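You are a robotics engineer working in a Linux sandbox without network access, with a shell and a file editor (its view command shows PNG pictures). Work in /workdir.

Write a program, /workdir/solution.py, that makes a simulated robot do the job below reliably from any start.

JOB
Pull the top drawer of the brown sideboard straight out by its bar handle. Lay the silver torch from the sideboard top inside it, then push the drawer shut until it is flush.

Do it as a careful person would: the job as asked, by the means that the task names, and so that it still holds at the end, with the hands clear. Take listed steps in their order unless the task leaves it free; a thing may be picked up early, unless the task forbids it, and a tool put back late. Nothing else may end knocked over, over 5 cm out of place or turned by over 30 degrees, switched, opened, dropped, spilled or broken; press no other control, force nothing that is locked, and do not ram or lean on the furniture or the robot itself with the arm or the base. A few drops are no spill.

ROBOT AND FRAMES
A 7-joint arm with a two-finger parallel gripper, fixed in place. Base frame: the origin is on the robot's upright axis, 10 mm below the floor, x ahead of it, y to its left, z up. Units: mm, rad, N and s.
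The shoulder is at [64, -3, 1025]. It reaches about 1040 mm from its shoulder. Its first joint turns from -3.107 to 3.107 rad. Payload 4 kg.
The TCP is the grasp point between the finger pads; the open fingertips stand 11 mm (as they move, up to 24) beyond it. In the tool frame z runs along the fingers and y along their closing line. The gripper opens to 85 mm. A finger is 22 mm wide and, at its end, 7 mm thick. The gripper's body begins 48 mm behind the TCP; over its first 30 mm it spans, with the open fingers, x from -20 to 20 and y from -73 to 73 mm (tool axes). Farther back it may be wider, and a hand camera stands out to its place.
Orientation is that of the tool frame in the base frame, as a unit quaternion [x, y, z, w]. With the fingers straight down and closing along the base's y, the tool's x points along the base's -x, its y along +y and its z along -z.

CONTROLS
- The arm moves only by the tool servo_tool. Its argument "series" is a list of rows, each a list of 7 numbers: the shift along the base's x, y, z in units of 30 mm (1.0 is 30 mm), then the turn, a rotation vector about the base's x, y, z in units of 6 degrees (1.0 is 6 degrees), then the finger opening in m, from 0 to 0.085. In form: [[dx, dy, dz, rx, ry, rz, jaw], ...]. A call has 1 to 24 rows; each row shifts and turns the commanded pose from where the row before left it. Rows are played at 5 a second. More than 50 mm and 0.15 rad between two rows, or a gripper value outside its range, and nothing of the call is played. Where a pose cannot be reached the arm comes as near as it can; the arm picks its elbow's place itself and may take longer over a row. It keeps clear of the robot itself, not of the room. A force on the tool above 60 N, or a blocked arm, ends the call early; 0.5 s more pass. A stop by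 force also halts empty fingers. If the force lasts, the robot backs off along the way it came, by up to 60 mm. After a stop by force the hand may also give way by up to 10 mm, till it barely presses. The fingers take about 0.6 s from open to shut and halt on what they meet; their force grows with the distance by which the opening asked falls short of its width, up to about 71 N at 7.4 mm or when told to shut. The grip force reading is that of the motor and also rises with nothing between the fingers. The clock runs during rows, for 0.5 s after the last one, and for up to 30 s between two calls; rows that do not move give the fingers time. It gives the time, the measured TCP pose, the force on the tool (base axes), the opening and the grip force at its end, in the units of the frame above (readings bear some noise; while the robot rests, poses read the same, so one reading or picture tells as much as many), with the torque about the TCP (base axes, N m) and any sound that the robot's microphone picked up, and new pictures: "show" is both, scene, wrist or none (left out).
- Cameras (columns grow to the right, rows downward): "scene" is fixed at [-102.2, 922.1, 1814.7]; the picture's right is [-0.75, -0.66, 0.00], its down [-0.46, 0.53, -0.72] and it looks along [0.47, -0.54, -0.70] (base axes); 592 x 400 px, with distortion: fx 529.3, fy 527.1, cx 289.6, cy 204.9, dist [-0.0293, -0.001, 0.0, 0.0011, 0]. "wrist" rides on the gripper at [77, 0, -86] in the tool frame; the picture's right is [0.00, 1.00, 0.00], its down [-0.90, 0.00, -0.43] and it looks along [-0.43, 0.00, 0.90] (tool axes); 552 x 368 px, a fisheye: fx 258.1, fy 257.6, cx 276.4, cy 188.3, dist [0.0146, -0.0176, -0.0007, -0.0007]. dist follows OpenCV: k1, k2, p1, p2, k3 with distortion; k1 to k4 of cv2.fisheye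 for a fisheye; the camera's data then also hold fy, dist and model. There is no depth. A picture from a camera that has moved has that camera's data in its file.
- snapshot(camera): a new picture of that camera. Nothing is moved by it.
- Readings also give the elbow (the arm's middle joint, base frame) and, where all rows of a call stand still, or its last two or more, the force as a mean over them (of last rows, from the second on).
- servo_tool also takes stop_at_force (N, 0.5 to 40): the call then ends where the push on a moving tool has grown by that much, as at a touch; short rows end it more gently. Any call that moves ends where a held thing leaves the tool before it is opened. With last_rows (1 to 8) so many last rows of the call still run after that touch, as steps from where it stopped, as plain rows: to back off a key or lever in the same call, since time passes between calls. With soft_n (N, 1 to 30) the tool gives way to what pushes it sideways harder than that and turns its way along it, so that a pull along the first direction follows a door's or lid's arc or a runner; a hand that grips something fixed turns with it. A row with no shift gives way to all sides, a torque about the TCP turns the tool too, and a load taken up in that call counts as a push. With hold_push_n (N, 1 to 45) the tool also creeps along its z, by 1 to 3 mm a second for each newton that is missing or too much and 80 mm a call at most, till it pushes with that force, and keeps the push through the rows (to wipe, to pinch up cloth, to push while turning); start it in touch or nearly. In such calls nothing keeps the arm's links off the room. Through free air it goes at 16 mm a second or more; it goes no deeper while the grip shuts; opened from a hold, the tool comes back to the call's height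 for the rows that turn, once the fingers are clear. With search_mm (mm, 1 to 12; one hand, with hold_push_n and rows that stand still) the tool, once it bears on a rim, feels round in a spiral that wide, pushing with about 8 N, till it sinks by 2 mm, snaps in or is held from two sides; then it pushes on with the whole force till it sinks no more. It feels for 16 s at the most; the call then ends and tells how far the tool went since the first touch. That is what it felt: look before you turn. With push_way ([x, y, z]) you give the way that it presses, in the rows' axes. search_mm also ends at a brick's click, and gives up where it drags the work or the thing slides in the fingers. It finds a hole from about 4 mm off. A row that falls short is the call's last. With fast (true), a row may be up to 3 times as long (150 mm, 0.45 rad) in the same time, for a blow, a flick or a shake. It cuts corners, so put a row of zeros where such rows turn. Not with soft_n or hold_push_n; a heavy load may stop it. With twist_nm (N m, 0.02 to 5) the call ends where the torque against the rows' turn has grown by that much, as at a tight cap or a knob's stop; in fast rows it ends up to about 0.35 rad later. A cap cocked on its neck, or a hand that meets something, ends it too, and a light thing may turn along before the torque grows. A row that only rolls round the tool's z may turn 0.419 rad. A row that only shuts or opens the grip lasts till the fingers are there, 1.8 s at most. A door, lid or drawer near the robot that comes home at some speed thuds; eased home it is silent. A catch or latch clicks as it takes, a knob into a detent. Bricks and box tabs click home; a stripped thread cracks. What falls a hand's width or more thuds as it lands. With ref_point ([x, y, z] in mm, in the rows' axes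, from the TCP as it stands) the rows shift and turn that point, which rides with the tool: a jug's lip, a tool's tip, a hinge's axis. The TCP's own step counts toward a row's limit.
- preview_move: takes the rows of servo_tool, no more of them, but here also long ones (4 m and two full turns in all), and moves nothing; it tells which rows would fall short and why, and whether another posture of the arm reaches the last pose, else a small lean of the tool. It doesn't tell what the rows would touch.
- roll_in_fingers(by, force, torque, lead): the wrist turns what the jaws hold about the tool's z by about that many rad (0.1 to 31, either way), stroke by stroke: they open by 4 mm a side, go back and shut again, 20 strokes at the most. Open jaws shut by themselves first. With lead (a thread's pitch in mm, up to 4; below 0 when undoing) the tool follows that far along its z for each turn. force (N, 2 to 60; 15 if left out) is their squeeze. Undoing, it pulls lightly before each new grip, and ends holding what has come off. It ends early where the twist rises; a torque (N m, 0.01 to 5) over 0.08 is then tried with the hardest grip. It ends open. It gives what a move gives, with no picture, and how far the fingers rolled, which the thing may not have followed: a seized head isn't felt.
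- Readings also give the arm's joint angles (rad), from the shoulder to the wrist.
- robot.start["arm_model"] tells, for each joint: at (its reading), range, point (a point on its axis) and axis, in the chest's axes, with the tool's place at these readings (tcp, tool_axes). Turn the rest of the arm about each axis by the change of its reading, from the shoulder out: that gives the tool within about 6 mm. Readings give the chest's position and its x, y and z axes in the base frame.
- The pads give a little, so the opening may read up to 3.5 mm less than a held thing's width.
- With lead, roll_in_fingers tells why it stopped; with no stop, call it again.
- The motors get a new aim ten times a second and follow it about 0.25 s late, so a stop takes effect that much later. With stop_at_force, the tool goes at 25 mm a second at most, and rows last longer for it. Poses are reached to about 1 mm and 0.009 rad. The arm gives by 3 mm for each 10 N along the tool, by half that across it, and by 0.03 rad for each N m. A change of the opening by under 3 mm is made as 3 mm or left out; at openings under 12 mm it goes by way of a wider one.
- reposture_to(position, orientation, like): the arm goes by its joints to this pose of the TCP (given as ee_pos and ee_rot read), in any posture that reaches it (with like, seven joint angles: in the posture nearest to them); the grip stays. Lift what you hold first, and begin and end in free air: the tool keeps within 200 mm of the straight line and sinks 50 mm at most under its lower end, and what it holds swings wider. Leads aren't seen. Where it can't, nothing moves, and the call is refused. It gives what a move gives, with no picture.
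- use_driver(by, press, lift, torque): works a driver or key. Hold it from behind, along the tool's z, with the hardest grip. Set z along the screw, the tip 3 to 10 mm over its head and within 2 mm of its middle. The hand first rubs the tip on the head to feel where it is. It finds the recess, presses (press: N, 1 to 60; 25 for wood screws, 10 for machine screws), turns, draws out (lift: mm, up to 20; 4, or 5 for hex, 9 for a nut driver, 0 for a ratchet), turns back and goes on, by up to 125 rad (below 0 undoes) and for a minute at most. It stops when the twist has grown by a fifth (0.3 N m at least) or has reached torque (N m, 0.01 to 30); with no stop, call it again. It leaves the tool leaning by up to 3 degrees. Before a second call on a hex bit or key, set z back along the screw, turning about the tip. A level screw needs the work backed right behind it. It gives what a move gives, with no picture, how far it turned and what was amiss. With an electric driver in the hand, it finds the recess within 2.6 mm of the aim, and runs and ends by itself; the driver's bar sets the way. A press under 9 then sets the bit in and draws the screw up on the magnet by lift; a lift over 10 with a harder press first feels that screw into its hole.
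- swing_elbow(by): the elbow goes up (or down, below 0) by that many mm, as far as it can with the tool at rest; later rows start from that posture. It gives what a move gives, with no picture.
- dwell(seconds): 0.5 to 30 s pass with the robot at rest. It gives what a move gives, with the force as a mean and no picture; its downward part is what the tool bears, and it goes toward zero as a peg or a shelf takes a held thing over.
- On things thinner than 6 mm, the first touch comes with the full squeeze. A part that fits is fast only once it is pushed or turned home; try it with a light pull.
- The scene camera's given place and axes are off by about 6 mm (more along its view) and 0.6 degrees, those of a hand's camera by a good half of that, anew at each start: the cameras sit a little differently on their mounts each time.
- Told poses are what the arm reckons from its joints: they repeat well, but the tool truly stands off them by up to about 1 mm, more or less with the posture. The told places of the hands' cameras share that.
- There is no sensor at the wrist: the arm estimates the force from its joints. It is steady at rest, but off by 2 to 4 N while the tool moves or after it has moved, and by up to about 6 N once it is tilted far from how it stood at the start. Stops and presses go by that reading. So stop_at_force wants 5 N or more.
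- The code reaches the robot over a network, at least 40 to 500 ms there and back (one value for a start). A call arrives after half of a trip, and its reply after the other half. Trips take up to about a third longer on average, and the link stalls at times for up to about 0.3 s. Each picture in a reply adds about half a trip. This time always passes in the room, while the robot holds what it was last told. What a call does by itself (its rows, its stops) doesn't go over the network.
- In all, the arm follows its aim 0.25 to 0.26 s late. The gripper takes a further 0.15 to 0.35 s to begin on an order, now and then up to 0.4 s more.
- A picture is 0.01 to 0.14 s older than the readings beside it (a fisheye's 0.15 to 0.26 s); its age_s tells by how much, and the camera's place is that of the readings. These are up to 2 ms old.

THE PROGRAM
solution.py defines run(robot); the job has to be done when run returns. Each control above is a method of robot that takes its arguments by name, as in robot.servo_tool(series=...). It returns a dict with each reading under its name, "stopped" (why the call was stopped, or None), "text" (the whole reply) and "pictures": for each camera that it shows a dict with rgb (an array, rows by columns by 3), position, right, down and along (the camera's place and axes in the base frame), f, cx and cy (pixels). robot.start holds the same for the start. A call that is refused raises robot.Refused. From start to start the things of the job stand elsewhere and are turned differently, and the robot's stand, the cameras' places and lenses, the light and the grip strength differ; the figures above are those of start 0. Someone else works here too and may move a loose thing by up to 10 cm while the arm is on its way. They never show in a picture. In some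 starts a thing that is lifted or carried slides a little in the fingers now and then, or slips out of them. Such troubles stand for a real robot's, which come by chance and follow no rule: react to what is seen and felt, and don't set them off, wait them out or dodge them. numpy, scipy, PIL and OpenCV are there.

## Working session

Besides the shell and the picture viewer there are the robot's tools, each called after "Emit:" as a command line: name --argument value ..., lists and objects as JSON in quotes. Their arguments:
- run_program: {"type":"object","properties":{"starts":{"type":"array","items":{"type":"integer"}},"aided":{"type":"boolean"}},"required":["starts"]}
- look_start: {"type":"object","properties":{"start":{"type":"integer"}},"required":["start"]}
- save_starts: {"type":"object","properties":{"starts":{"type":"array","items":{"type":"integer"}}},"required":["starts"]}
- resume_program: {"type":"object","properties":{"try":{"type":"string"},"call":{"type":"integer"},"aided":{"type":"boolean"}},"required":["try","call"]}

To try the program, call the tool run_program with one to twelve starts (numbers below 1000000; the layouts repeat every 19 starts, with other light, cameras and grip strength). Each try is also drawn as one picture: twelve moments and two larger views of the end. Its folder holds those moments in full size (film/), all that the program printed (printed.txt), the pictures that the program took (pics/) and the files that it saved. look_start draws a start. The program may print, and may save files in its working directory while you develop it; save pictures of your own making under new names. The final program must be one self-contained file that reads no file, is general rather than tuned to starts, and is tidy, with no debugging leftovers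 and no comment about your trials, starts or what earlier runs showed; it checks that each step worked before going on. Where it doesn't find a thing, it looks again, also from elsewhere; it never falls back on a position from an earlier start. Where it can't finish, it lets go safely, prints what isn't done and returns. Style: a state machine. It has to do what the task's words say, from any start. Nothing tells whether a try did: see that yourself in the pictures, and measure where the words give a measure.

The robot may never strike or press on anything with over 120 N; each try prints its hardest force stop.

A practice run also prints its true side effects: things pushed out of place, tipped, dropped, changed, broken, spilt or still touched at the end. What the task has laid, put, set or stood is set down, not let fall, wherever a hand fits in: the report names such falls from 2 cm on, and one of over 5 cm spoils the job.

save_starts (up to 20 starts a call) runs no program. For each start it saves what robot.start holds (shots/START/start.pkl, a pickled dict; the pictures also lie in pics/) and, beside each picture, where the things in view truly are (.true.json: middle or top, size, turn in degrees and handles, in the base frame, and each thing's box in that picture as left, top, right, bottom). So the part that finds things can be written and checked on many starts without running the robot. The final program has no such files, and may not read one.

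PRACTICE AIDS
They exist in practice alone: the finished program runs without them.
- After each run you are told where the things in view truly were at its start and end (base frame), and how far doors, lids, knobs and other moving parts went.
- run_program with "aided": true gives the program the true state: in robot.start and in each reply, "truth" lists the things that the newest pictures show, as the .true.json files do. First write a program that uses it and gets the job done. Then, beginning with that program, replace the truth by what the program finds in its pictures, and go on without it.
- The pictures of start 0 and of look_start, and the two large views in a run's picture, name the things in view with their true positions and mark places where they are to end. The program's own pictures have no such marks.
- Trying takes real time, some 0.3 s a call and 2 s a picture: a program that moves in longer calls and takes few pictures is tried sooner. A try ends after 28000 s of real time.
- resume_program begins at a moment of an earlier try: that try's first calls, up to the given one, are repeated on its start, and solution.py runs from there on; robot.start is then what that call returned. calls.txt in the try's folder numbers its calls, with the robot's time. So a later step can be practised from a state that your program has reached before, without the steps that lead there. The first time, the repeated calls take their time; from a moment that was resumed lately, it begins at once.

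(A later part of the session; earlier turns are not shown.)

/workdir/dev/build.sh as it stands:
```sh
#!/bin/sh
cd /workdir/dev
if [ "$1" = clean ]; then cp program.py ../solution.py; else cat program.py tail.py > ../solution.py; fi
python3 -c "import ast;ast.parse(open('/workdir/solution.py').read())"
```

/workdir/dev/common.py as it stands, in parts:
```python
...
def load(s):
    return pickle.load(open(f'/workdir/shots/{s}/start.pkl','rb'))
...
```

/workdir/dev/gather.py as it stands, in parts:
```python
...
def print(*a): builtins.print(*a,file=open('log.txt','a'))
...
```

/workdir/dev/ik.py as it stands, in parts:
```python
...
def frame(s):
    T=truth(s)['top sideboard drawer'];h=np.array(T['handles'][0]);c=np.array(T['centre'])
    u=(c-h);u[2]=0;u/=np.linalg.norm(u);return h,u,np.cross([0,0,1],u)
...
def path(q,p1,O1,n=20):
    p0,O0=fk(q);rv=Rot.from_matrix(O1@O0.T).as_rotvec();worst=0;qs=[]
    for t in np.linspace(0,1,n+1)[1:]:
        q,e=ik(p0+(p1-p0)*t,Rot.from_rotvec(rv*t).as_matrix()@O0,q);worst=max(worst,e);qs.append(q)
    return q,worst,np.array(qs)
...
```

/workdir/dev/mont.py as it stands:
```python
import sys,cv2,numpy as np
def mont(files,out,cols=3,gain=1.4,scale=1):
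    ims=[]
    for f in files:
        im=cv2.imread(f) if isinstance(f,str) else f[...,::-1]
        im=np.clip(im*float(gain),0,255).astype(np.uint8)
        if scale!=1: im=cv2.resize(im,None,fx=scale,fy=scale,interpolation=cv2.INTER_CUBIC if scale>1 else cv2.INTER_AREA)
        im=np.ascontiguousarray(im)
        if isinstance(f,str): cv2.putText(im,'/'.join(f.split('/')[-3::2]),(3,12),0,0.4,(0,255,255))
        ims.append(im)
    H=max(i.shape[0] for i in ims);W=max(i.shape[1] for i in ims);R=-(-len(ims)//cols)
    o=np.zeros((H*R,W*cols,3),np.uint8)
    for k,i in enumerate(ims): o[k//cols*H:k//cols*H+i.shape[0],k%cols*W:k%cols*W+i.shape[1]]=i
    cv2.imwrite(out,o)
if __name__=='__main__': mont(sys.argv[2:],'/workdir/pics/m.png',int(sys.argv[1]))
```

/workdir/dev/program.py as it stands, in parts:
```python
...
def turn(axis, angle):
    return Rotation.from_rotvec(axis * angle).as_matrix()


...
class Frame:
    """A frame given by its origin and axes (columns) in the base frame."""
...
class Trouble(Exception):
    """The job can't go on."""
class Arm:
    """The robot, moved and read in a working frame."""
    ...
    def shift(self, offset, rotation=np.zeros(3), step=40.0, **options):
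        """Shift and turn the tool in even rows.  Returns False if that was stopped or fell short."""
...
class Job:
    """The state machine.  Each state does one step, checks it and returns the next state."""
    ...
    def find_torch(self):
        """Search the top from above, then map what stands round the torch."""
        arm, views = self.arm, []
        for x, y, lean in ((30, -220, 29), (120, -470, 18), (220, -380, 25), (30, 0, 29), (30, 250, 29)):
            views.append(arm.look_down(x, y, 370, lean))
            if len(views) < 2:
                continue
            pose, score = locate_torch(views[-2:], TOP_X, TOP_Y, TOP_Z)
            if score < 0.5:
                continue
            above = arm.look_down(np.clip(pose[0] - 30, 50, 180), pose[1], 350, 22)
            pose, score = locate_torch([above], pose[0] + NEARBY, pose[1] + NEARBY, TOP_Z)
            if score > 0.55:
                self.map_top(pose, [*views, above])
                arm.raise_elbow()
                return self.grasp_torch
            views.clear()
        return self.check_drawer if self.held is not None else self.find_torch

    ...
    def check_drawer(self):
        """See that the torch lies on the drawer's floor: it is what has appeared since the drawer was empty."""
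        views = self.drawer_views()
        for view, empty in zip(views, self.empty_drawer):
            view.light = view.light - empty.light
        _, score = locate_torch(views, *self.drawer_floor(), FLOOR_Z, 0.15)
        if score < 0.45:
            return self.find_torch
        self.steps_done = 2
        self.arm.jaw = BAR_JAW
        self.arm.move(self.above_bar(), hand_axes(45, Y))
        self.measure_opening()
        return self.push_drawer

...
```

Emit:
run_program --starts '[1012,1013,1015,1018,1023]'

```text
start 1012: the program ran to its end; ended at 179 s after 88 calls; force stops 0; side effects: none; picture: runs/016_start1012/film.png
truly, at the start (base frame, mm): top sideboard drawer middle [771.0, 472.0, 621.0], slid to 0.0 (shut 0.0, open 308.0); torch middle [848.0, 1.0, 813.0], turned 83.0 degrees; usb stick middle [717.0, 143.0, 795.0], turned -18.0 degrees
truly, at the end (base frame, mm): top sideboard drawer middle [771.0, 472.0, 621.0], slid to 0.2 (shut 0.0, open 308.0); tumbler middle [748.0, 351.0, 836.0], turned -88.0 degrees; water bottle middle [792.0, 493.0, 897.0], turned -88.0 degrees; lid middle [792.0, 493.0, 1000.0], turned -88.0 degrees; usb stick middle [717.0, 143.0, 795.0], turned -18.0 degrees
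truly, parts that move: top sideboard drawer slides from 0 (shut) to 308 (open) mm: 0 at the start, 0 to 293.9 on the way, 0.2 at the end; middle sideboard drawer slides from 0 (shut) to 308 (open) mm: 0 at the start, 0 to 0 on the way, 0 at the end; left sideboard door turns from 0 (shut) to 108 (open) degrees: 0 at the start, 0 to 0 on the way, 0 at the end
empty drawer 0.1
bare top [([156.0, 255.0], 0.3), ([20.0, -216.0], 0.29), ([157.0, 224.0], 0.48), ([185.0, 315.0], 0.48)]
Done: the torch lies in the top drawer, which is shut.
fi_d me_b pu_d lo_i fi_t gr_t ca_t la_t ch_d pu_d

start 1013: the program ran to its end; ended at 182 s after 88 calls; force stops 0; side effects: none; picture: runs/016_start1013/film.png
truly, at the start (base frame, mm): top sideboard drawer middle [716.0, 492.0, 622.0], slid to 0.0 (shut 0.0, open 308.0); torch middle [797.0, 62.0, 814.0], turned -2.0 degrees
truly, at the end (base frame, mm): top sideboard drawer middle [716.0, 492.0, 622.0], slid to -0.0 (shut 0.0, open 308.0); tumbler middle [693.0, 371.0, 838.0], turned -87.0 degrees; water bottle middle [737.0, 513.0, 898.0], turned -87.0 degrees; lid middle [737.0, 513.0, 1002.0], turned -87.0 degrees
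truly, parts that move: top sideboard drawer slides from 0 (shut) to 308 (open) mm: 0 at the start, 0 to 296 on the way, -0 at the end; middle sideboard drawer slides from 0 (shut) to 308 (open) mm: 0 at the start, 0 to 0 on the way, 0 at the end; right sideboard door turns from 0 (shut) to 108 (open) degrees: 0 at the start, 0 to 0 on the way, 0 at the end; left sideboard door turns from 0 (shut) to 108 (open) degrees: 0 at the start, 0 to 0 on the way, 0 at the end
empty drawer 0.2
bare top [([18.0, -287.0], 0.45), ([21.0, -286.0], 0.34), ([198.0, 220.0], 0.39), ([184.0, 318.0], 0.51)]
Done: the torch lies in the top drawer, which is shut.
fi_d me_b pu_d lo_i fi_t gr_t ca_t la_t ch_d pu_d

start 1015: the program ran to its end; ended at 176 s after 88 calls; force stops 0; side effects: none; picture: runs/016_start1015/film.png
truly, at the start (base frame, mm): top sideboard drawer middle [772.0, 404.0, 623.0], slid to 0.0 (shut 0.0, open 308.0); torch middle [805.0, -43.0, 815.0], turned -9.0 degrees; tumbler middle [736.0, 286.0, 838.0], turned -94.0 degrees; usb stick middle [677.0, -5.0, 797.0], turned -24.0 degrees; paper cup middle [772.0, 69.0, 849.0], turned -94.0 degrees; lid middle [795.0, 422.0, 1002.0], turned -94.0 degrees
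truly, at the end (base frame, mm): top sideboard drawer middle [772.0, 404.0, 623.0], slid to 0.0 (shut 0.0, open 308.0); tumbler middle [736.0, 286.0, 838.0], turned -94.0 degrees; water bottle middle [795.0, 422.0, 899.0], turned -94.0 degrees; lid middle [795.0, 422.0, 1002.0], turned -94.0 degrees
truly, parts that move: top sideboard drawer slides from 0 (shut) to 308 (open) mm: 0 at the start, 0 to 294.8 on the way, 0 at the end; middle sideboard drawer slides from 0 (shut) to 308 (open) mm: 0 at the start, 0 to 0 on the way, 0 at the end; right sideboard door turns from 0 (shut) to 108 (open) degrees: 0 at the start, 0 to 0 on the way, 0 at the end; left sideboard door turns from 0 (shut) to 108 (open) degrees: 0 at the start, 0 to 0 on the way, 0 at the end
empty drawer 0.09
bare top [([15.0, -287.0], 0.48), ([167.0, 83.0], 0.44), ([214.0, 218.0], 0.44), ([183.0, 316.0], 0.46)]
Done: the torch lies in the top drawer, which is shut.
fi_d me_b pu_d lo_i fi_t gr_t ca_t la_t ch_d pu_d

start 1018: the program ran to its end; ended at 157 s after 88 calls; force stops 0; side effects: none; picture: runs/016_start1018/film.png
truly, at the start (base frame, mm): top sideboard drawer middle [707.0, 538.0, 631.0], slid to 0.0 (shut 0.0, open 308.0); torch middle [751.0, 100.0, 823.0], turned -78.0 degrees; pen middle [659.0, 52.0, 806.0], turned -55.0 degrees; usb stick middle [638.0, 171.0, 805.0], turned -15.0 degrees; paper cup middle [721.0, 258.0, 857.0], turned -85.0 degrees
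truly, at the end (base frame, mm): top sideboard drawer middle [707.0, 538.0, 631.0], slid to 0.0 (shut 0.0, open 308.0); tumbler middle [690.0, 416.0, 847.0], turned -85.0 degrees; water bottle middle [727.0, 560.0, 907.0], turned -85.0 degrees; lid middle [727.0, 560.0, 1011.0], turned -85.0 degrees; usb stick middle [638.0, 171.0, 805.0], turned -15.0 degrees
truly, parts that move: top sideboard drawer slides from 0 (shut) to 308 (open) mm: 0 at the start, 0 to 294.2 on the way, 0 at the end; middle sideboard drawer slides from 0 (shut) to 308 (open) mm: 0 at the start, 0 to 0 on the way, 0 at the end; right sideboard door turns from 0 (shut) to 108 (open) degrees: 0 at the start, 0 to 0 on the way, 0 at the end; left sideboard door turns from 0 (shut) to 108 (open) degrees: 0 at the start, 0 to 0 on the way, 0 at the end
empty drawer 0.15
bare top [([155.0, 260.0], 0.27), ([21.0, -217.0], 0.3), ([156.0, 226.0], 0.44), ([184.0, 317.0], 0.53)]
Done: the torch lies in the top drawer, which is shut.
fi_d me_b pu_d lo_i fi_t gr_t ca_t la_t ch_d pu_d

start 1023: the program ran to its end; ended at 175 s after 89 calls; force stops 0; side effects: none; picture: runs/016_start1023/film.png
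truly, at the start (base frame, mm): top sideboard drawer middle [684.0, 558.0, 623.0], slid to 0.0 (shut 0.0, open 308.0); torch middle [824.0, 179.0, 814.0], turned 0.0 degrees
truly, at the end (base frame, mm): top sideboard drawer middle [684.0, 558.0, 623.0], slid to 0.0 (shut 0.0, open 308.0); tumbler middle [667.0, 435.0, 838.0], turned -85.0 degrees; water bottle middle [704.0, 579.0, 898.0], turned -85.0 degrees; lid middle [704.0, 579.0, 1002.0], turned -85.0 degrees
truly, parts that move: top sideboard drawer slides from 0 (shut) to 308 (open) mm: 0 at the start, 0 to 291 on the way, 0 at the end; middle sideboard drawer slides from 0 (shut) to 308 (open) mm: 0 at the start, 0 to 0 on the way, 0 at the end; left sideboard door turns from 0 (shut) to 108 (open) degrees: 0 at the start, 0 to 0 on the way, 0 at the end
empty drawer 0.18
bare top [([156.0, 261.0], 0.27), ([165.0, 82.0], 0.46), ([157.0, 227.0], 0.4), ([183.0, 318.0], 0.46)]
Done: the torch lies in the top drawer, which is shut.
fi_d me_b pu_d lo_i fi_t gr_t ca_t la_t ch_d pu_d
```

```bash
cd /workdir/dev && sed -i 's/if score > 0.55:/if score > 0.65:/; s/if score < 0.45:/if score < 0.5:/' program.py && ./build.sh; cat >> ../solution.py <<'EOF'
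_sd=Job.set_down; _li=Job.look_inside; _c=[0]
def set_down(self, position, up):
    ok=_sd(self,position,up); _c[0]+=1
    if _c[0]==1:
        if self.arm.frame.origin[0]>590: raise Trouble('forced')
        return False
    return ok
def look_inside(self):
    n=_li(self); self.arm.reading=self.arm.robot.swing_elbow(by=-110); return n
Job.set_down=set_down; Job.look_inside=look_inside
EOF
```

```text
(no output)
```

Emit:
run_program --starts '[1008,1014,1017,1019]'

```text
start 1008: the program ran to its end; ended at 250 s after 113 calls; force stops 0; side effects: none; picture: runs/017_start1008/film.png
truly, at the start (base frame, mm): top sideboard drawer middle [725.0, 573.0, 623.0], slid to 0.0 (shut 0.0, open 308.0); torch middle [861.0, 156.0, 814.0], turned -94.0 degrees
truly, at the end (base frame, mm): top sideboard drawer middle [725.0, 573.0, 623.0], slid to 0.1 (shut 0.0, open 308.0); tumbler middle [711.0, 451.0, 838.0], turned -84.0 degrees; water bottle middle [745.0, 596.0, 898.0], turned -84.0 degrees; lid middle [745.0, 596.0, 1002.0], turned -84.0 degrees
truly, parts that move: top sideboard drawer slides from 0 (shut) to 308 (open) mm: 0 at the start, 0 to 295.8 on the way, 0.1 at the end; middle sideboard drawer slides from 0 (shut) to 308 (open) mm: 0 at the start, 0 to 0 on the way, 0 at the end; left sideboard door turns from 0 (shut) to 108 (open) degrees: 0 at the start, 0 to 0 on the way, 0 at the end
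Done: the torch lies in the top drawer, which is shut.
fi_d me_b pu_d lo_i fi_t gr_t ca_t la_t pu_b ba_o fi_t gr_t ca_t la_t ch_d pu_d

start 1014: the program ran to its end; ended at 278 s after 117 calls; force stops 0; side effects: none; picture: runs/017_start1014/film.png
truly, at the start (base frame, mm): top sideboard drawer middle [641.0, 601.0, 638.0], slid to 0.0 (shut 0.0, open 308.0); torch middle [574.0, 132.0, 830.0], turned 94.0 degrees
truly, at the end (base frame, mm): top sideboard drawer middle [640.0, 601.0, 638.0], slid to 0.1 (shut 0.0, open 308.0); tumbler middle [625.0, 479.0, 853.0], turned -84.0 degrees; water bottle middle [660.0, 623.0, 914.0], turned -84.0 degrees; lid middle [660.0, 623.0, 1017.0], turned -84.0 degrees
truly, parts that move: top sideboard drawer slides from 0 (shut) to 308 (open) mm: 0 at the start, 0 to 277 on the way, 0.1 at the end; middle sideboard drawer slides from 0 (shut) to 308 (open) mm: 0 at the start, 0 to 0 on the way, 0 at the end; right sideboard door turns from 0 (shut) to 108 (open) degrees: 0 at the start, 0 to 0 on the way, 0 at the end; left sideboard door turns from 0 (shut) to 108 (open) degrees: 0 at the start, 0 to 0 on the way, 0 at the end
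Done: the torch lies in the top drawer, which is shut.
fi_d me_b pu_d lo_i fi_t gr_t ca_t la_t pu_b ba_o fi_t gr_t ca_t la_t ch_d pu_d

start 1017: the program ran to its end; ended at 169 s after 76 calls; force stops 0; side effects: none; picture: runs/017_start1017/film.png
truly, at the start (base frame, mm): top sideboard drawer middle [817.0, 360.0, 639.0], slid to 0.0 (shut 0.0, open 308.0); torch middle [803.0, -177.0, 830.0], turned 85.0 degrees
truly, at the end (base frame, mm): top sideboard drawer middle [523.0, 395.0, 639.0], slid to 295.2 (shut 0.0, open 308.0); torch middle [801.0, -89.0, 830.0], turned 86.0 degrees; top sideboard drawer inside top [580.0, 389.0, 583.0], turned -97.0 degrees; pen middle [697.0, -153.0, 813.0], turned -67.0 degrees; paper cup middle [800.0, 36.0, 864.0], turned -97.0 degrees; usb stick middle [701.0, -33.0, 812.0], turned -27.0 degrees; pen pot middle [902.0, -208.0, 857.0], turned -97.0 degrees; computer mains plug middle [972.0, -363.0, 868.0], turned -97.0 degrees; tumbler middle [775.0, 245.0, 854.0], turned -97.0 degrees; duster middle [983.0, 135.0, 854.0], turned -95.0 degrees
truly, parts that move: top sideboard drawer slides from 0 (shut) to 308 (open) mm: 0 at the start, 0 to 295.2 on the way, 295.2 at the end; middle sideboard drawer slides from 0 (shut) to 308 (open) mm: 0 at the start, 0 to 0 on the way, 0 at the end; right sideboard door turns from 0 (shut) to 108 (open) degrees: 0 at the start, 0 to 0 on the way, 0 at the end; left sideboard door turns from 0 (shut) to 108 (open) degrees: 0 at the start, 0 to 0 on the way, 0 at the end
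Stopped (forced). Not done: lay the torch in it, push it shut.
fi_d me_b pu_d lo_i fi_t gr_t ba_o fi_t gr_t ca_t la_t pu_b

start 1019: the program ran to its end; ended at 135 s after 64 calls; force stops 0; side effects: none; picture: runs/017_start1019/film.png
truly, at the start (base frame, mm): top sideboard drawer middle [795.0, 458.0, 622.0], slid to 0.0 (shut 0.0, open 308.0); torch middle [667.0, 128.0, 813.0], turned -82.0 degrees; pen middle [752.0, -21.0, 796.0], turned -62.0 degrees; usb stick middle [746.0, 99.0, 795.0], turned -22.0 degrees
truly, at the end (base frame, mm): top sideboard drawer middle [501.0, 468.0, 622.0], slid to 294.3 (shut 0.0, open 308.0); torch middle [662.0, 128.0, 813.0], turned -85.0 degrees; top sideboard drawer inside top [558.0, 466.0, 566.0], turned -92.0 degrees; usb stick middle [746.0, 99.0, 795.0], turned -22.0 degrees; paper cup middle [839.0, 176.0, 847.0], turned -92.0 degrees; tumbler middle [762.0, 339.0, 837.0], turned -92.0 degrees; pen middle [752.0, -21.0, 796.0], turned -62.0 degrees; lid middle [817.0, 477.0, 1001.0], turned -92.0 degrees; water bottle middle [817.0, 477.0, 897.0], turned -92.0 degrees; pen pot middle [961.0, -58.0, 840.0], turned -92.0 degrees; duster middle [1013.0, 290.0, 837.0], turned -90.0 degrees
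truly, parts that move: top sideboard drawer slides from 0 (shut) to 308 (open) mm: 0 at the start, 0 to 294.3 on the way, 294.3 at the end; middle sideboard drawer slides from 0 (shut) to 308 (open) mm: 0 at the start, 0 to 0 on the way, 0 at the end; right sideboard door turns from 0 (shut) to 108 (open) degrees: 0 at the start, 0 to 0 on the way, 0 at the end; left sideboard door turns from 0 (shut) to 108 (open) degrees: 0 at the start, 0 to 0 on the way, 0 at the end
Stopped (forced). Not done: lay the torch in it, push it shut.
fi_d me_b pu_d lo_i fi_t gr_t ca_t la_t pu_b
```

```bash
cd /workdir/dev && python3 summ.py 017; grep -h -B2 swing ../runs/017_start1014/log.txt ../runs/017_start1008/log.txt | grep -v '>' | cut -c1-150; sed -n '/STATE put_back/,/STATE find/p' ../runs/017_start1008/log.txt | cut -c1-160
```

```text
017_start1008 j2 0.4 j3 1.6 j7 2.0 o294.5 s0.93 s0.96 G1,20,-6,0,0 L-40,0 P dz2/g28.9 s0.93 s0.98 G1,20,-6,0,0 L-40,0 P dz1/g28.9 c0.93 o294.7 o-0.18
017_start1014 j2 0.3 j3 1.8 j7 2.0 pull_drawer:stopped in row 22: the arm was blocked (hand on something outside); th pull_drawer:stopped in row 3: the arm was blocked (hand on something outside); the pull_drawer:stopped in row 2: the arm was blocked (hand on something outside); the pull_drawer:stopped in row 3: the arm was blocked (hand on something outside); the pull_drawer:stopped in row 2: the arm was blocked (hand on something outside); the o276.4 s0.94 s0.98 G1,0,0,0,0 L20,0 P dz0/g29.7 s0.92 s0.99 G1,0,0,0,0 L40,0 P dz1/g29.7 c0.9 o276.7 o-0.25
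017_start1017 j2 0.4 j3 1.5 j7 2.1 o294.5 s0.83 s0.91 G1,-16,6,-24,0 s0.89 s0.98 G1,-12,6,0,0 L-20,-60 P dz1/g28.4
017_start1019 j2 0.4 j3 1.4 j7 2.1 o292.1 s0.96 s0.98 G1,0,0,0,0 L20,0 P P dz3/g28.5
  28 64.0s servo 4 {} [-163.7  -79.8  289. ] F [-0.  0.  0.] gap 85.1 0.0 j [ 1.2  0.5 -0.1  1.5  0.6  1.  -1.5]  
  29 65.2s servo 1 {'show': 'wrist'} [-163.5  -79.5  288.9] F [-1.  0. -0.] gap 85.1 0.1 j [ 1.2  0.5 -0.1  1.5  0.6  1.  -1.5]  
  30 69.2s swing 0 {} [-163.2  -79.7  288.8] F [-1.  0. -0.] gap 85.1 0.1 j [ 0.7  0.9 -1.4  1.5  1.3  1.6 -2. ]  
--
  37 86.2s swing 0 {} [  11.1 -480.6  381.2] F [-0. -1.  0.] gap 85.1 0.0 j [-0.1  0.3 -0.5  1.5  0.2  1.1 -0.3]  
--
  76 181.1s swing 0 {} [  11.3 -478.5  381. ] F [-0. -0.  0.] gap 85.1 0.1 j [-0.   0.3 -0.4  1.5  0.2  1.1 -0.3]  
--
  25 53.5s servo 4 {} [-163.9  -79.9  289.6] F [-1. -1.  0.] gap 85.1 0.0 j [ 1.2  0.6  0.1  1.6  0.5  0.8 -1.3]  
  26 55.2s servo 1 {'show': 'wrist'} [-163.9  -79.9  289.6] F [-1. -1.  0.] gap 85.1 0.1 j [ 1.2  0.6  0.1  1.6  0.5  0.8 -1.3]  
  27 59.0s swing 0 {} [-163.7  -80.1  289.5] F [-0. -2. -1.] gap 85.1 0.0 j [ 0.5  1.  -1.3  1.5  1.4  1.5 -1.8]  
--
  34 72.8s swing 0 {} [ 141.5 -407.2  381.9] F [-1. -1.  0.] gap 85.1 0.1 j [ 0.2  0.7 -0.2  0.9  0.2  1.1 -0.3]  
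STATE put_back
  56 123.3s servo 16 {} [-129.5   62.1  271.1] F [ 0. -2. -2.] gap 28.9 79.9 j [ 0.9  1.1 -0.3  0.4  0.1  1.6 -0.8]  
  57 124.6s servo 2 {} [-130.    62.4  309.4] F [ 0. -2. -4.] gap 28.9 80.0 j [ 0.9  1.  -0.3  0.5  0.1  1.5 -0.8]  
  58 129.8s servo 21 {} [  71.5 -407.6  309. ] F [ 0. -1. -5.] gap 28.9 79.6 j [ 0.4  0.6  0.2  1.4 -0.1  0.8 -1.8]  
  59 131.6s servo 1 {} [  68.5 -409.5  309.4] F [ 0. -2. -4.] gap 28.9 79.5 j [ 0.4  0.6  0.2  1.4 -0.1  0.8 -1.8]  
  60 133.7s servo 6 {} [ 205.6 -416.   315.2] F [ 0. -1. -4.] gap 28.9 79.9 j [ 0.3  0.9  0.1  0.7 -0.1  1.2 -1.8]  
  61 137.0s servo 12 {} [ 243.4 -409.   212.1] F [-1. -0. -3.] gap 28.9 79.9 j [ 0.3  1.1  0.1  0.6 -0.2  1.1 -1.8]  
  62 141.7s servo 22 {'stop_at_force': 12} [ 263.  -407.3  174.6] F [-1. -0. -3.] gap 28.9 79.5 j [ 0.2  1.2  0.2  0.5 -0.2  1.1 -1.8] stopped in row 20: the fo
  63 143.1s servo 1 {} [ 263.2 -407.3  174.9] F [-1. -1. -1.] gap 49.6 0.1 j [ 0.2  1.2  0.2  0.5 -0.2  1.1 -1.8]  
  64 145.4s servo 8 {} [ 210.4 -413.6  314.2] F [-1. -1.  0.] gap 49.6 0.0 j [ 0.3  0.9  0.2  0.7 -0.1  1.2 -1.8]  
STATE back_off
  65 146.4s servo 1 {} [ 210.7 -413.6  314.5] F [-1. -1.  1.] gap 49.6 0.0 j [ 0.3  0.9  0.2  0.7 -0.1  1.2 -1.8]  
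  66 149.2s servo 6 {} [   0.3 -413.4  369.2] F [-1. -0.  0.] gap 49.6 0.0 j [ 0.4  0.4  0.2  1.6 -0.1  0.9 -1.8]  
STATE find_torch
```

```bash
cd /workdir/dev && sed -n '/STATE pull_drawer/,/STATE look/p;/STATE push_drawer/,$p' ../runs/017_start1014/log.txt | sed -E 's/ j \[[^]]*\]//'| cut -c1-170;  sed -n '/STATE pull_drawer/,/STATE look/p' ../runs/015_start7/log.txt | sed -E 's/ j \[[^]]*\]//'| cut -c1-170
```

```text
STATE pull_drawer
  12 29.8s servo 1 {} [-39.3  -0.2  22. ] F [-3.  0. -0.] gap 40.0 0.1  
  13 32.6s servo 5 {'stop_at_force': 10} [-1.4  0.1  0.6] F [-3.  0.  1.] gap 40.0 0.0  
  14 34.4s servo 1 {'soft_n': 4} [-1.5  0.3  1.5] F [-3.  1.  3.] gap 11.5 81.9  
  15 36.8s servo 6 {'soft_n': 8} [-31.1  -0.    1.6] F [2. 3. 0.] gap 11.5 82.1  
  16 42.0s servo 23 {'soft_n': 8} [-260.1   -1.3    1.7] F [-4.  1.  0.] gap 11.5 82.1 stopped in row 22: the arm was blocked (hand on something outside); the commanded p
  17 43.5s servo 4 {'soft_n': 8} [-261.5   -1.2    1.6] F [-3. -1. -0.] gap 11.5 81.7 stopped in row 3: the arm was blocked (hand on something outside); the commanded pos
  18 44.9s servo 3 {'soft_n': 8} [-262.1   -1.2    1.6] F [-4. -1.  0.] gap 11.5 81.3 stopped in row 2: the arm was blocked (hand on something outside); the commanded pos
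  19 46.5s servo 3 {'soft_n': 8} [-275.5   -1.1    1.6] F [-3. -0. -0.] gap 11.5 81.6 stopped in row 3: the arm was blocked (hand on something outside); the commanded pos
  20 47.9s servo 2 {'soft_n': 8} [-278.3   -1.5    1.5] F [-4.  1.  1.] gap 11.5 81.4 stopped in row 2: the arm was blocked (hand on something outside); the commanded pos
  21 49.5s servo 1 {} [-277.3   -1.6    1.6] F [-3.  1. -1.] gap 40.0 0.1  
  22 51.0s servo 2 {} [-329.2   -7.9   31.3] F [-1.  1. -1.] gap 40.0 0.1  
  23 52.3s servo 1 {} [-336.9   -0.7   34.1] F [-2.  1.  1.] gap 40.0 0.1  
  24 53.6s servo 1 {'show': 'wrist'} [-337.2   -0.5   34.5] F [-2.  1.  1.] gap 40.0 0.0  
    > drawer_opening 276.41429166274673 0.0s
  25 56.4s servo 6 {} [-336.9    0.5  255.6] F [-1.  1.  0.] gap 40.0 0.0  
STATE look_inside
STATE push_drawer
  108 255.7s servo 1 {} [-316.1    0.2   21.8] F [-2.  0.  0.] gap 40.5 0.0  
  109 258.4s servo 5 {'stop_at_force': 10} [-277.6   -0.6    0.9] F [-3. -0.  0.] gap 40.5 0.2  
  110 260.2s servo 1 {'soft_n': 4} [-277.9   -0.5    1.4] F [-2. -2.  0.] gap 11.5 82.2  
  111 265.5s servo 21 {'soft_n': 8} [-26.   -0.2   1.3] F [-3.  0.  0.] gap 11.5 81.4  
  112 269.5s servo 22 {'stop_at_force': 18} [-0.9 -0.1  1.1] F [-3.  3. -0.] gap 11.5 81.4 stopped in row 14: the force on the tool changed by as much as was asked; the c
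  113 271.2s servo 1 {} [-0.8  0.4  1.2] F [-2.  1.  1.] gap 40.0 0.1  
  114 272.6s servo 2 {} [-53.   -5.2  31.1] F [-2.  0. -2.] gap 40.0 0.0  
  115 273.9s servo 1 {} [-59.2  -0.3  34.7] F [-1.  0. -0.] gap 40.0 0.0  
  116 275.2s servo 1 {'show': 'wrist'} [-59.8   0.4  34.5] F [-1.  1. -0.] gap 40.0 0.1  
    > drawer_opening -0.2554994233501367 0.0s
  117 277.5s servo 5 {} [-199.9   -0.4  150.6] F [-0.  2. -0.] gap 40.0 0.1  
STATE pull_drawer
  12 24.4s servo 2 {} [-38.9   0.6  21.9] F [-2. -1.  2.] gap 40.9 0.0  
  13 26.7s servo 5 {'stop_at_force': 10} [-1.7 -0.5  1.1] F [-2. -2.  1.] gap 40.9 0.0  
  14 28.0s servo 1 {'soft_n': 4} [-1.5 -0.7  1.6] F [-1. -3.  3.] gap 11.5 85.9  
  15 29.8s servo 6 {'soft_n': 8} [-19.9  -0.6   1.6] F [20.  2. -0.] gap 11.5 85.7  
  16 35.1s servo 24 {'soft_n': 8} [-285.1   -0.2    1.5] F [-8. -4.  5.] gap 11.5 85.3 stopped in row 24: the arm was blocked (hand on something outside); the commanded p
  17 35.9s servo 1 {'soft_n': 8} [-285.2   -0.2    1.5] F [7. 0. 2.] gap 11.5 85.7  
  18 36.6s servo 1 {'soft_n': 8} [-286.3   -0.2    1.7] F [17.  3.  3.] gap 11.5 86.0  
  19 37.4s servo 1 {'soft_n': 8} [-297.3   -0.3    1.4] F [18.  5.  1.] gap 11.5 85.3  
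  20 38.1s servo 1 {} [-297.3   -0.3    1.4] F [ 0. -7.  3.] gap 11.5 86.0  
  21 39.9s servo 1 {} [-297.3   -0.4    1.4] F [ 0. -1.  1.] gap 40.0 0.0  
  22 40.9s servo 2 {} [-350.3    4.    32.3] F [-2. -2.  1.] gap 39.5 0.0  
  23 41.6s servo 1 {} [-356.4   -0.3   34.5] F [-1. -2.  0.] gap 39.5 0.1  
  24 42.4s servo 1 {'show': 'wrist'} [-356.2   -0.1   34.7] F [-0. -2.  0.] gap 39.5 0.1  
    > drawer_opening 294.27356126796326 0.0s
  25 44.5s servo 6 {} [-354.3   -0.5  254.9] F [-0. -1.  0.] gap 39.5 0.1  
STATE look_inside
```

```bash
cd /workdir/dev && for d in 017_start1014 015_start7 012_start7 011_start26; do echo $d; sed -n '/STATE pull_drawer/,/STATE look/p' ../runs/$d/log.txt | grep -E "soft_n': 8" | sed -E 's/gap [0-9.]+ [0-9.]+//; s/\{[^}]*\}//' | cut -c1-120; done; ls ../runs/017_start1014/film
```

```text
017_start1014
  15 36.8s servo 6  [-31.1  -0.    1.6] F [2. 3. 0.]  j [ 1.5  1.4  0.3  1.3  1.3  0.8 -1. ]  
  16 42.0s servo 23  [-260.1   -1.3    1.7] F [-4.  1.  0.]  j [ 1.9  1.3  0.2  1.5  1.3  1.  -1.2] stopped in row 22: t
  17 43.5s servo 4  [-261.5   -1.2    1.6] F [-3. -1. -0.]  j [ 1.9  1.3  0.1  1.5  1.3  1.  -1.3] stopped in row 3: the
  18 44.9s servo 3  [-262.1   -1.2    1.6] F [-4. -1.  0.]  j [ 1.9  1.3  0.1  1.5  1.3  1.  -1.3] stopped in row 2: the
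  19 46.5s servo 3  [-275.5   -1.1    1.6] F [-3. -0. -0.]  j [ 1.9  1.3  0.1  1.5  1.3  1.  -1.3] stopped in row 3: the
  20 47.9s servo 2  [-278.3   -1.5    1.5] F [-4.  1.  1.]  j [ 1.9  1.3  0.1  1.5  1.3  1.  -1.2] stopped in row 2: the
015_start7
  15 29.8s servo 6  [-19.9  -0.6   1.6] F [20.  2. -0.]  j [ 1.5  1.4  0.3  1.3  1.3  0.8 -1. ]  
  16 35.1s servo 24  [-285.1   -0.2    1.5] F [-8. -4.  5.]  j [ 1.9  1.4  0.1  1.3  1.1  1.1 -1.1] stopped in row 24: t
  17 35.9s servo 1  [-285.2   -0.2    1.5] F [7. 0. 2.]  j [ 1.9  1.4  0.1  1.3  1.1  1.1 -1.1]  
  18 36.6s servo 1  [-286.3   -0.2    1.7] F [17.  3.  3.]  j [ 1.9  1.4  0.1  1.3  1.1  1.1 -1.1]  
  19 37.4s servo 1  [-297.3   -0.3    1.4] F [18.  5.  1.]  j [ 1.9  1.4  0.   1.3  1.1  1.2 -1.1]  
012_start7
  15 30.3s servo 6  [-20.1  -0.4   2.1] F [20.  4. -0.]  j [ 1.5  1.4  0.3  1.3  1.3  0.8 -1. ]  
  16 35.6s servo 24  [-296.1   -0.7    2.2] F [18. -0.  2.]  j [ 1.9  1.4  0.   1.3  1.1  1.2 -1.1]  
011_start26
  15 29.0s servo 6  [-31.    0.6   1.6] F [3. 1. 1.]  j [ 1.5  1.4  0.3  1.3  1.3  0.8 -1. ]  
  16 34.3s servo 23  [-296.6    0.8    1.6] F [3. 6. 3.]  j [ 1.9  1.4  0.1  1.3  1.1  1.1 -1.1]  
00_0s.png
01_19s.png
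02_42s.png
03_60s.png
04_81s.png
05_100s.png
06_115s.png
07_141s.png
08_170s.png
09_205s.png
10_245s.png
11_278s.png
```

```bash
cd /workdir && cat dev/program.py > solution.py && cat >> solution.py <<'EOF'

def run(robot):
    np.set_printoptions(precision=1, suppress=True, linewidth=200)
    arm = Arm(robot)
    arm.frame = Frame([469, 583.5, 667], turn(Z, np.radians(6.3)))
    arm.jaw = 0
    def show(t): print(t, arm.position, np.array(arm.reading['ft_force']) @ arm.frame.axes, arm.reading['torque'], arm.reading['elbow'], arm.reading['stopped'])
    show('start')
    robot.snapshot(camera='scene'); robot.snapshot(camera='wrist')
    for k in range(6):
        arm.shift(-6 * X); show('step')
    print(arm.reading['text'])
EOF
```

```text
(no output)
```

Emit:
resume_program --try "017_start1014" --call 16

```text
start 1014: the program ran to its end; ended at 51 s after 8 calls; force stops 0; side effects: sideboard drawer2 is still touched; picture: runs/018_start1014/film.png
truly, at the start (base frame, mm): top sideboard drawer middle [641.0, 601.0, 638.0], slid to 0.0 (shut 0.0, open 308.0); torch middle [574.0, 132.0, 830.0], turned 94.0 degrees
truly, at the end (base frame, mm): top sideboard drawer middle [349.0, 569.0, 638.0], slid to 292.8 (shut 0.0, open 308.0); torch middle [574.0, 132.0, 830.0], turned 94.0 degrees; pencil middle [528.0, 571.0, 587.0], turned -85.0 degrees
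truly, parts that move: top sideboard drawer slides from 0 (shut) to 308 (open) mm: 0 at the start, 0 to 292.8 on the way, 292.8 at the end; middle sideboard drawer slides from 0 (shut) to 308 (open) mm: 0 at the start, 0 to 0 on the way, 0 at the end
start [-260.8   -1.9    2.6] [-4.2  0.6  0.5] [0.13, -0.24, -0.01] [-64.9, 391.1, 1118.9] stopped in row 22: the arm was blocked (hand on something outside); the commanded pose is now the measured one
step [-263.2   -1.6    2.7] [-0.6  2.9  0.6] [-0.78, -0.07, -0.52] [-59.0, 391.9, 1119.9] None
step [-269.2   -1.6    2.7] [ 1.4  3.1 -1.5] [-0.74, -0.28, -0.44] [-56.0, 393.1, 1120.0] None
step [-275.1   -1.6    2.7] [ 2.7  1.3 -0.7] [0.09, 0.1, 0.13] [-59.0, 392.1, 1120.0] None
step [-282.    -1.5    2.6] [ 2.7  1.6 -0.4] [-0.72, 0.01, -0.54] [-61.9, 391.1, 1120.1] None
step [-289.    -1.6    2.9] [1.5 3.6 0.3] [-0.94, -0.05, -0.75] [-58.0, 391.9, 1120.0] None
step [-294.6   -1.7    2.7] [ 2.6  1.4 -0.4] [0.03, -0.05, 0.1] [-61.1, 391.9, 1120.1] None
time_s: 51.1
ee_pos: [176.4, 549.5, 669.7]
ee_rot: [0.557, 0.66, 0.405, 0.302]
ft_force: [2.4, 1.7, -0.4]
torque: [0.03, -0.05, 0.1]
finger_gap: 11.5
grip_force: 82.2
joint angles: [1.885, 1.342, 0.04, 1.475, 1.307, 1.075, -1.258]
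elbow: [-61.1, 391.9, 1120.1]
joints allow a turn about the tool's z of: [0.0, -4.363]
chest position: [0.1, 0.0, 1024.8]
chest axes: [[1.0, 0.0, 0.0], [0.0, 1.0, 0.0], [0.0, 0.0, 1.0]]
stops so far: 1
```

View /workdir/runs/018_start1014/film.png

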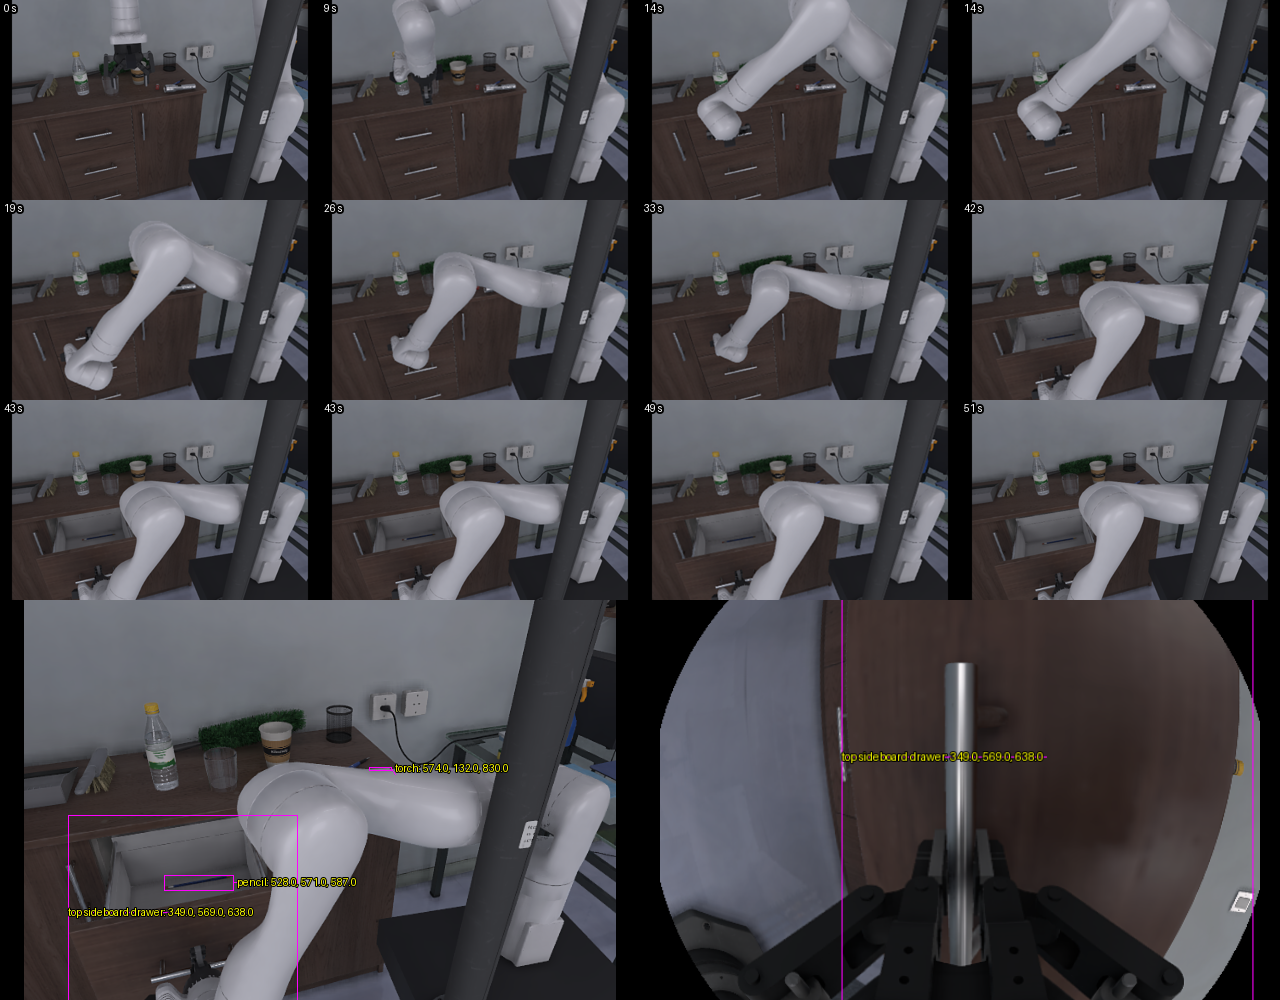

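```bash
cd /workdir && ls runs/018_start1014/pics | head; cat runs/018_start1014/pics/*scene.json | head -c 900; echo; ls shots | tr '\n' ' '; python3 - <<'EOF'
import json,glob,cv2,numpy as np,sys
sys.path.insert(0,'dev')
from mont import mont
ims=[]
for s in (0,1,2,7,26,13):
    f=sorted(glob.glob(f'shots/{s}/pics/*scene.png'))[0];j=json.load(open(f[:-4]+'.json'));print(s,j['position'])
    ims.append(cv2.imread(f)[...,::-1].copy())
f=sorted(glob.glob('runs/018_start1014/pics/*scene.png'))[-1];ims[0]=cv2.imread(f)[...,::-1].copy()
mont(ims,'pics/m.png',3)
EOF
```

```text
024_scene.json
024_scene.png
025_wrist.json
025_wrist.png
{"position": [-394.2, 441.8, 1330.3], "right": [-0.199, -0.98, 0.0], "down": [-0.4878, 0.0991, -0.8673], "along": [0.8499, -0.1726, -0.4978], "f": 437.3, "cx": 289.6, "cy": 204.9, "fy": 435.5, "dist": [-0.0293, -0.001, 0.0, 0.0011, 0], "model": "radial", "age_s": 0.036}
0 1 10 11 12 13 14 15 16 17 18 19 2 20 21 22 23 24 25 26 27 28 29 3 30 31 32 33 34 35 36 37 38 4 5 6 7 8 9 0 [-102.2, 922.1, 1814.7]
1 [206.1, 1130.7, 1865.5]
2 [229.3, -526.7, 1323.4]
7 [-293.7, 537.2, 1457.5]
26 [-47.4, 1005.8, 1384.5]
13 [-102.4, 761.7, 1920.2]
```

View /workdir/pics/m.png

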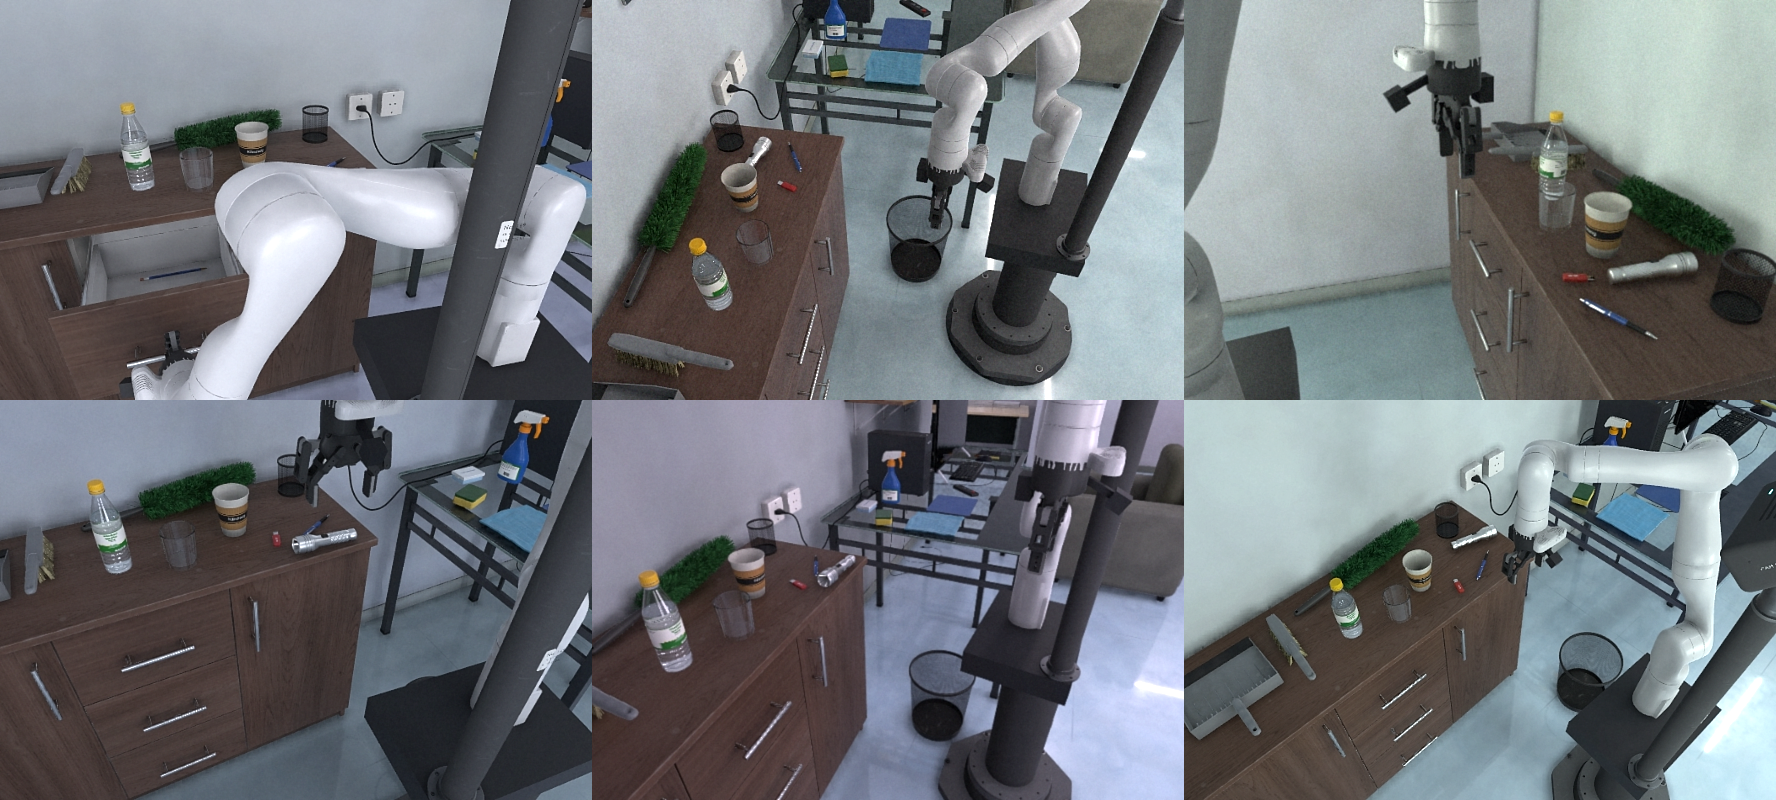

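```bash
cd /workdir && python3 - <<'EOF'
import json,glob,numpy as np,re
A=np.zeros((3,3));b=np.zeros(3)
for s,px in ((1,(483,246)),(26,(467,268)),(13,(464,368)),(7,(455,392))):
    j=json.load(open(sorted(glob.glob(f'shots/{s}/pics/*scene.json'))[0]))
    d=np.array(j['along'])+np.array(j['right'])*(px[0]-j['cx'])/j['f']+np.array(j['down'])*(px[1]-j['cy'])/j['fy'];d/=np.linalg.norm(d)
    P=np.eye(3)-np.outer(d,d);A+=P;b+=P@np.array(j['position'])
p=np.linalg.solve(A,b);print(p)
for e in ((-65,391),(-56,393),(-30,400),(0,405)):
    u=np.array(e)-(60,0);u=u/np.linalg.norm(u);v=p[:2]-(60,0);print(e,abs(u[0]*v[1]-u[1]*v[0]))
for d in sorted(glob.glob('runs/01[2367]*')):
    J=[(list(map(float,m.group(1).split())),l.split()[0]) for l in open(d+'/log.txt') if (m:=re.search(r' j \[([^\]]*)\]',l))][2:]
    j=max(J,key=lambda j:j[0][0]);print(d[5:],j[0][:3],j[1],end=' | ')
EOF
```

```text
[-54.87440037 157.39336652 728.93310869]
(-65, 391) 61.49095747881301
(-56, 393) 65.6185799363118
(-30, 400) 77.52282234022883
(0, 405) 90.56836744953685
012_start1 [1.9, 1.3, 0.1] 18 | 012_start10 [1.9, 1.3, 0.3] 62 | 012_start12 [1.9, 1.3, 0.3] 62 | 012_start14 [1.9, 1.4, 0.1] 16 | 012_start18 [1.9, 1.3, -0.0] 18 | 012_start3 [1.9, 1.3, 0.1] 18 | 012_start5 [1.9, 1.3, 0.2] 18 | 012_start7 [1.9, 1.4, 0.0] 16 | 013_start1007 [1.9, 1.3, 0.3] 92 | 013_start1008 [1.9, 1.3, 0.1] 19 | 013_start1009 [1.9, 1.3, 0.3] 61 | 013_start1010 [1.9, 1.3, 0.2] 19 | 013_start1011 [1.9, 1.3, 0.3] 73 | 013_start14 [1.9, 1.3, -0.0] 20 | 016_start1012 [1.9, 1.3, 0.2] 18 | 016_start1013 [1.9, 1.4, 0.2] 16 | 016_start1015 [1.9, 1.3, 0.2] 77 | 016_start1018 [1.9, 1.3, 0.2] 16 | 016_start1023 [1.9, 1.4, 0.2] 16 | 017_start1008 [1.9, 1.3, 0.1] 18 | 017_start1014 [1.9, 1.3, 0.2] 16 | 017_start1017 [1.7, 1.3, 0.2] 16 | 017_start1019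 [1.8, 1.3, 0.2] 18 | 
```

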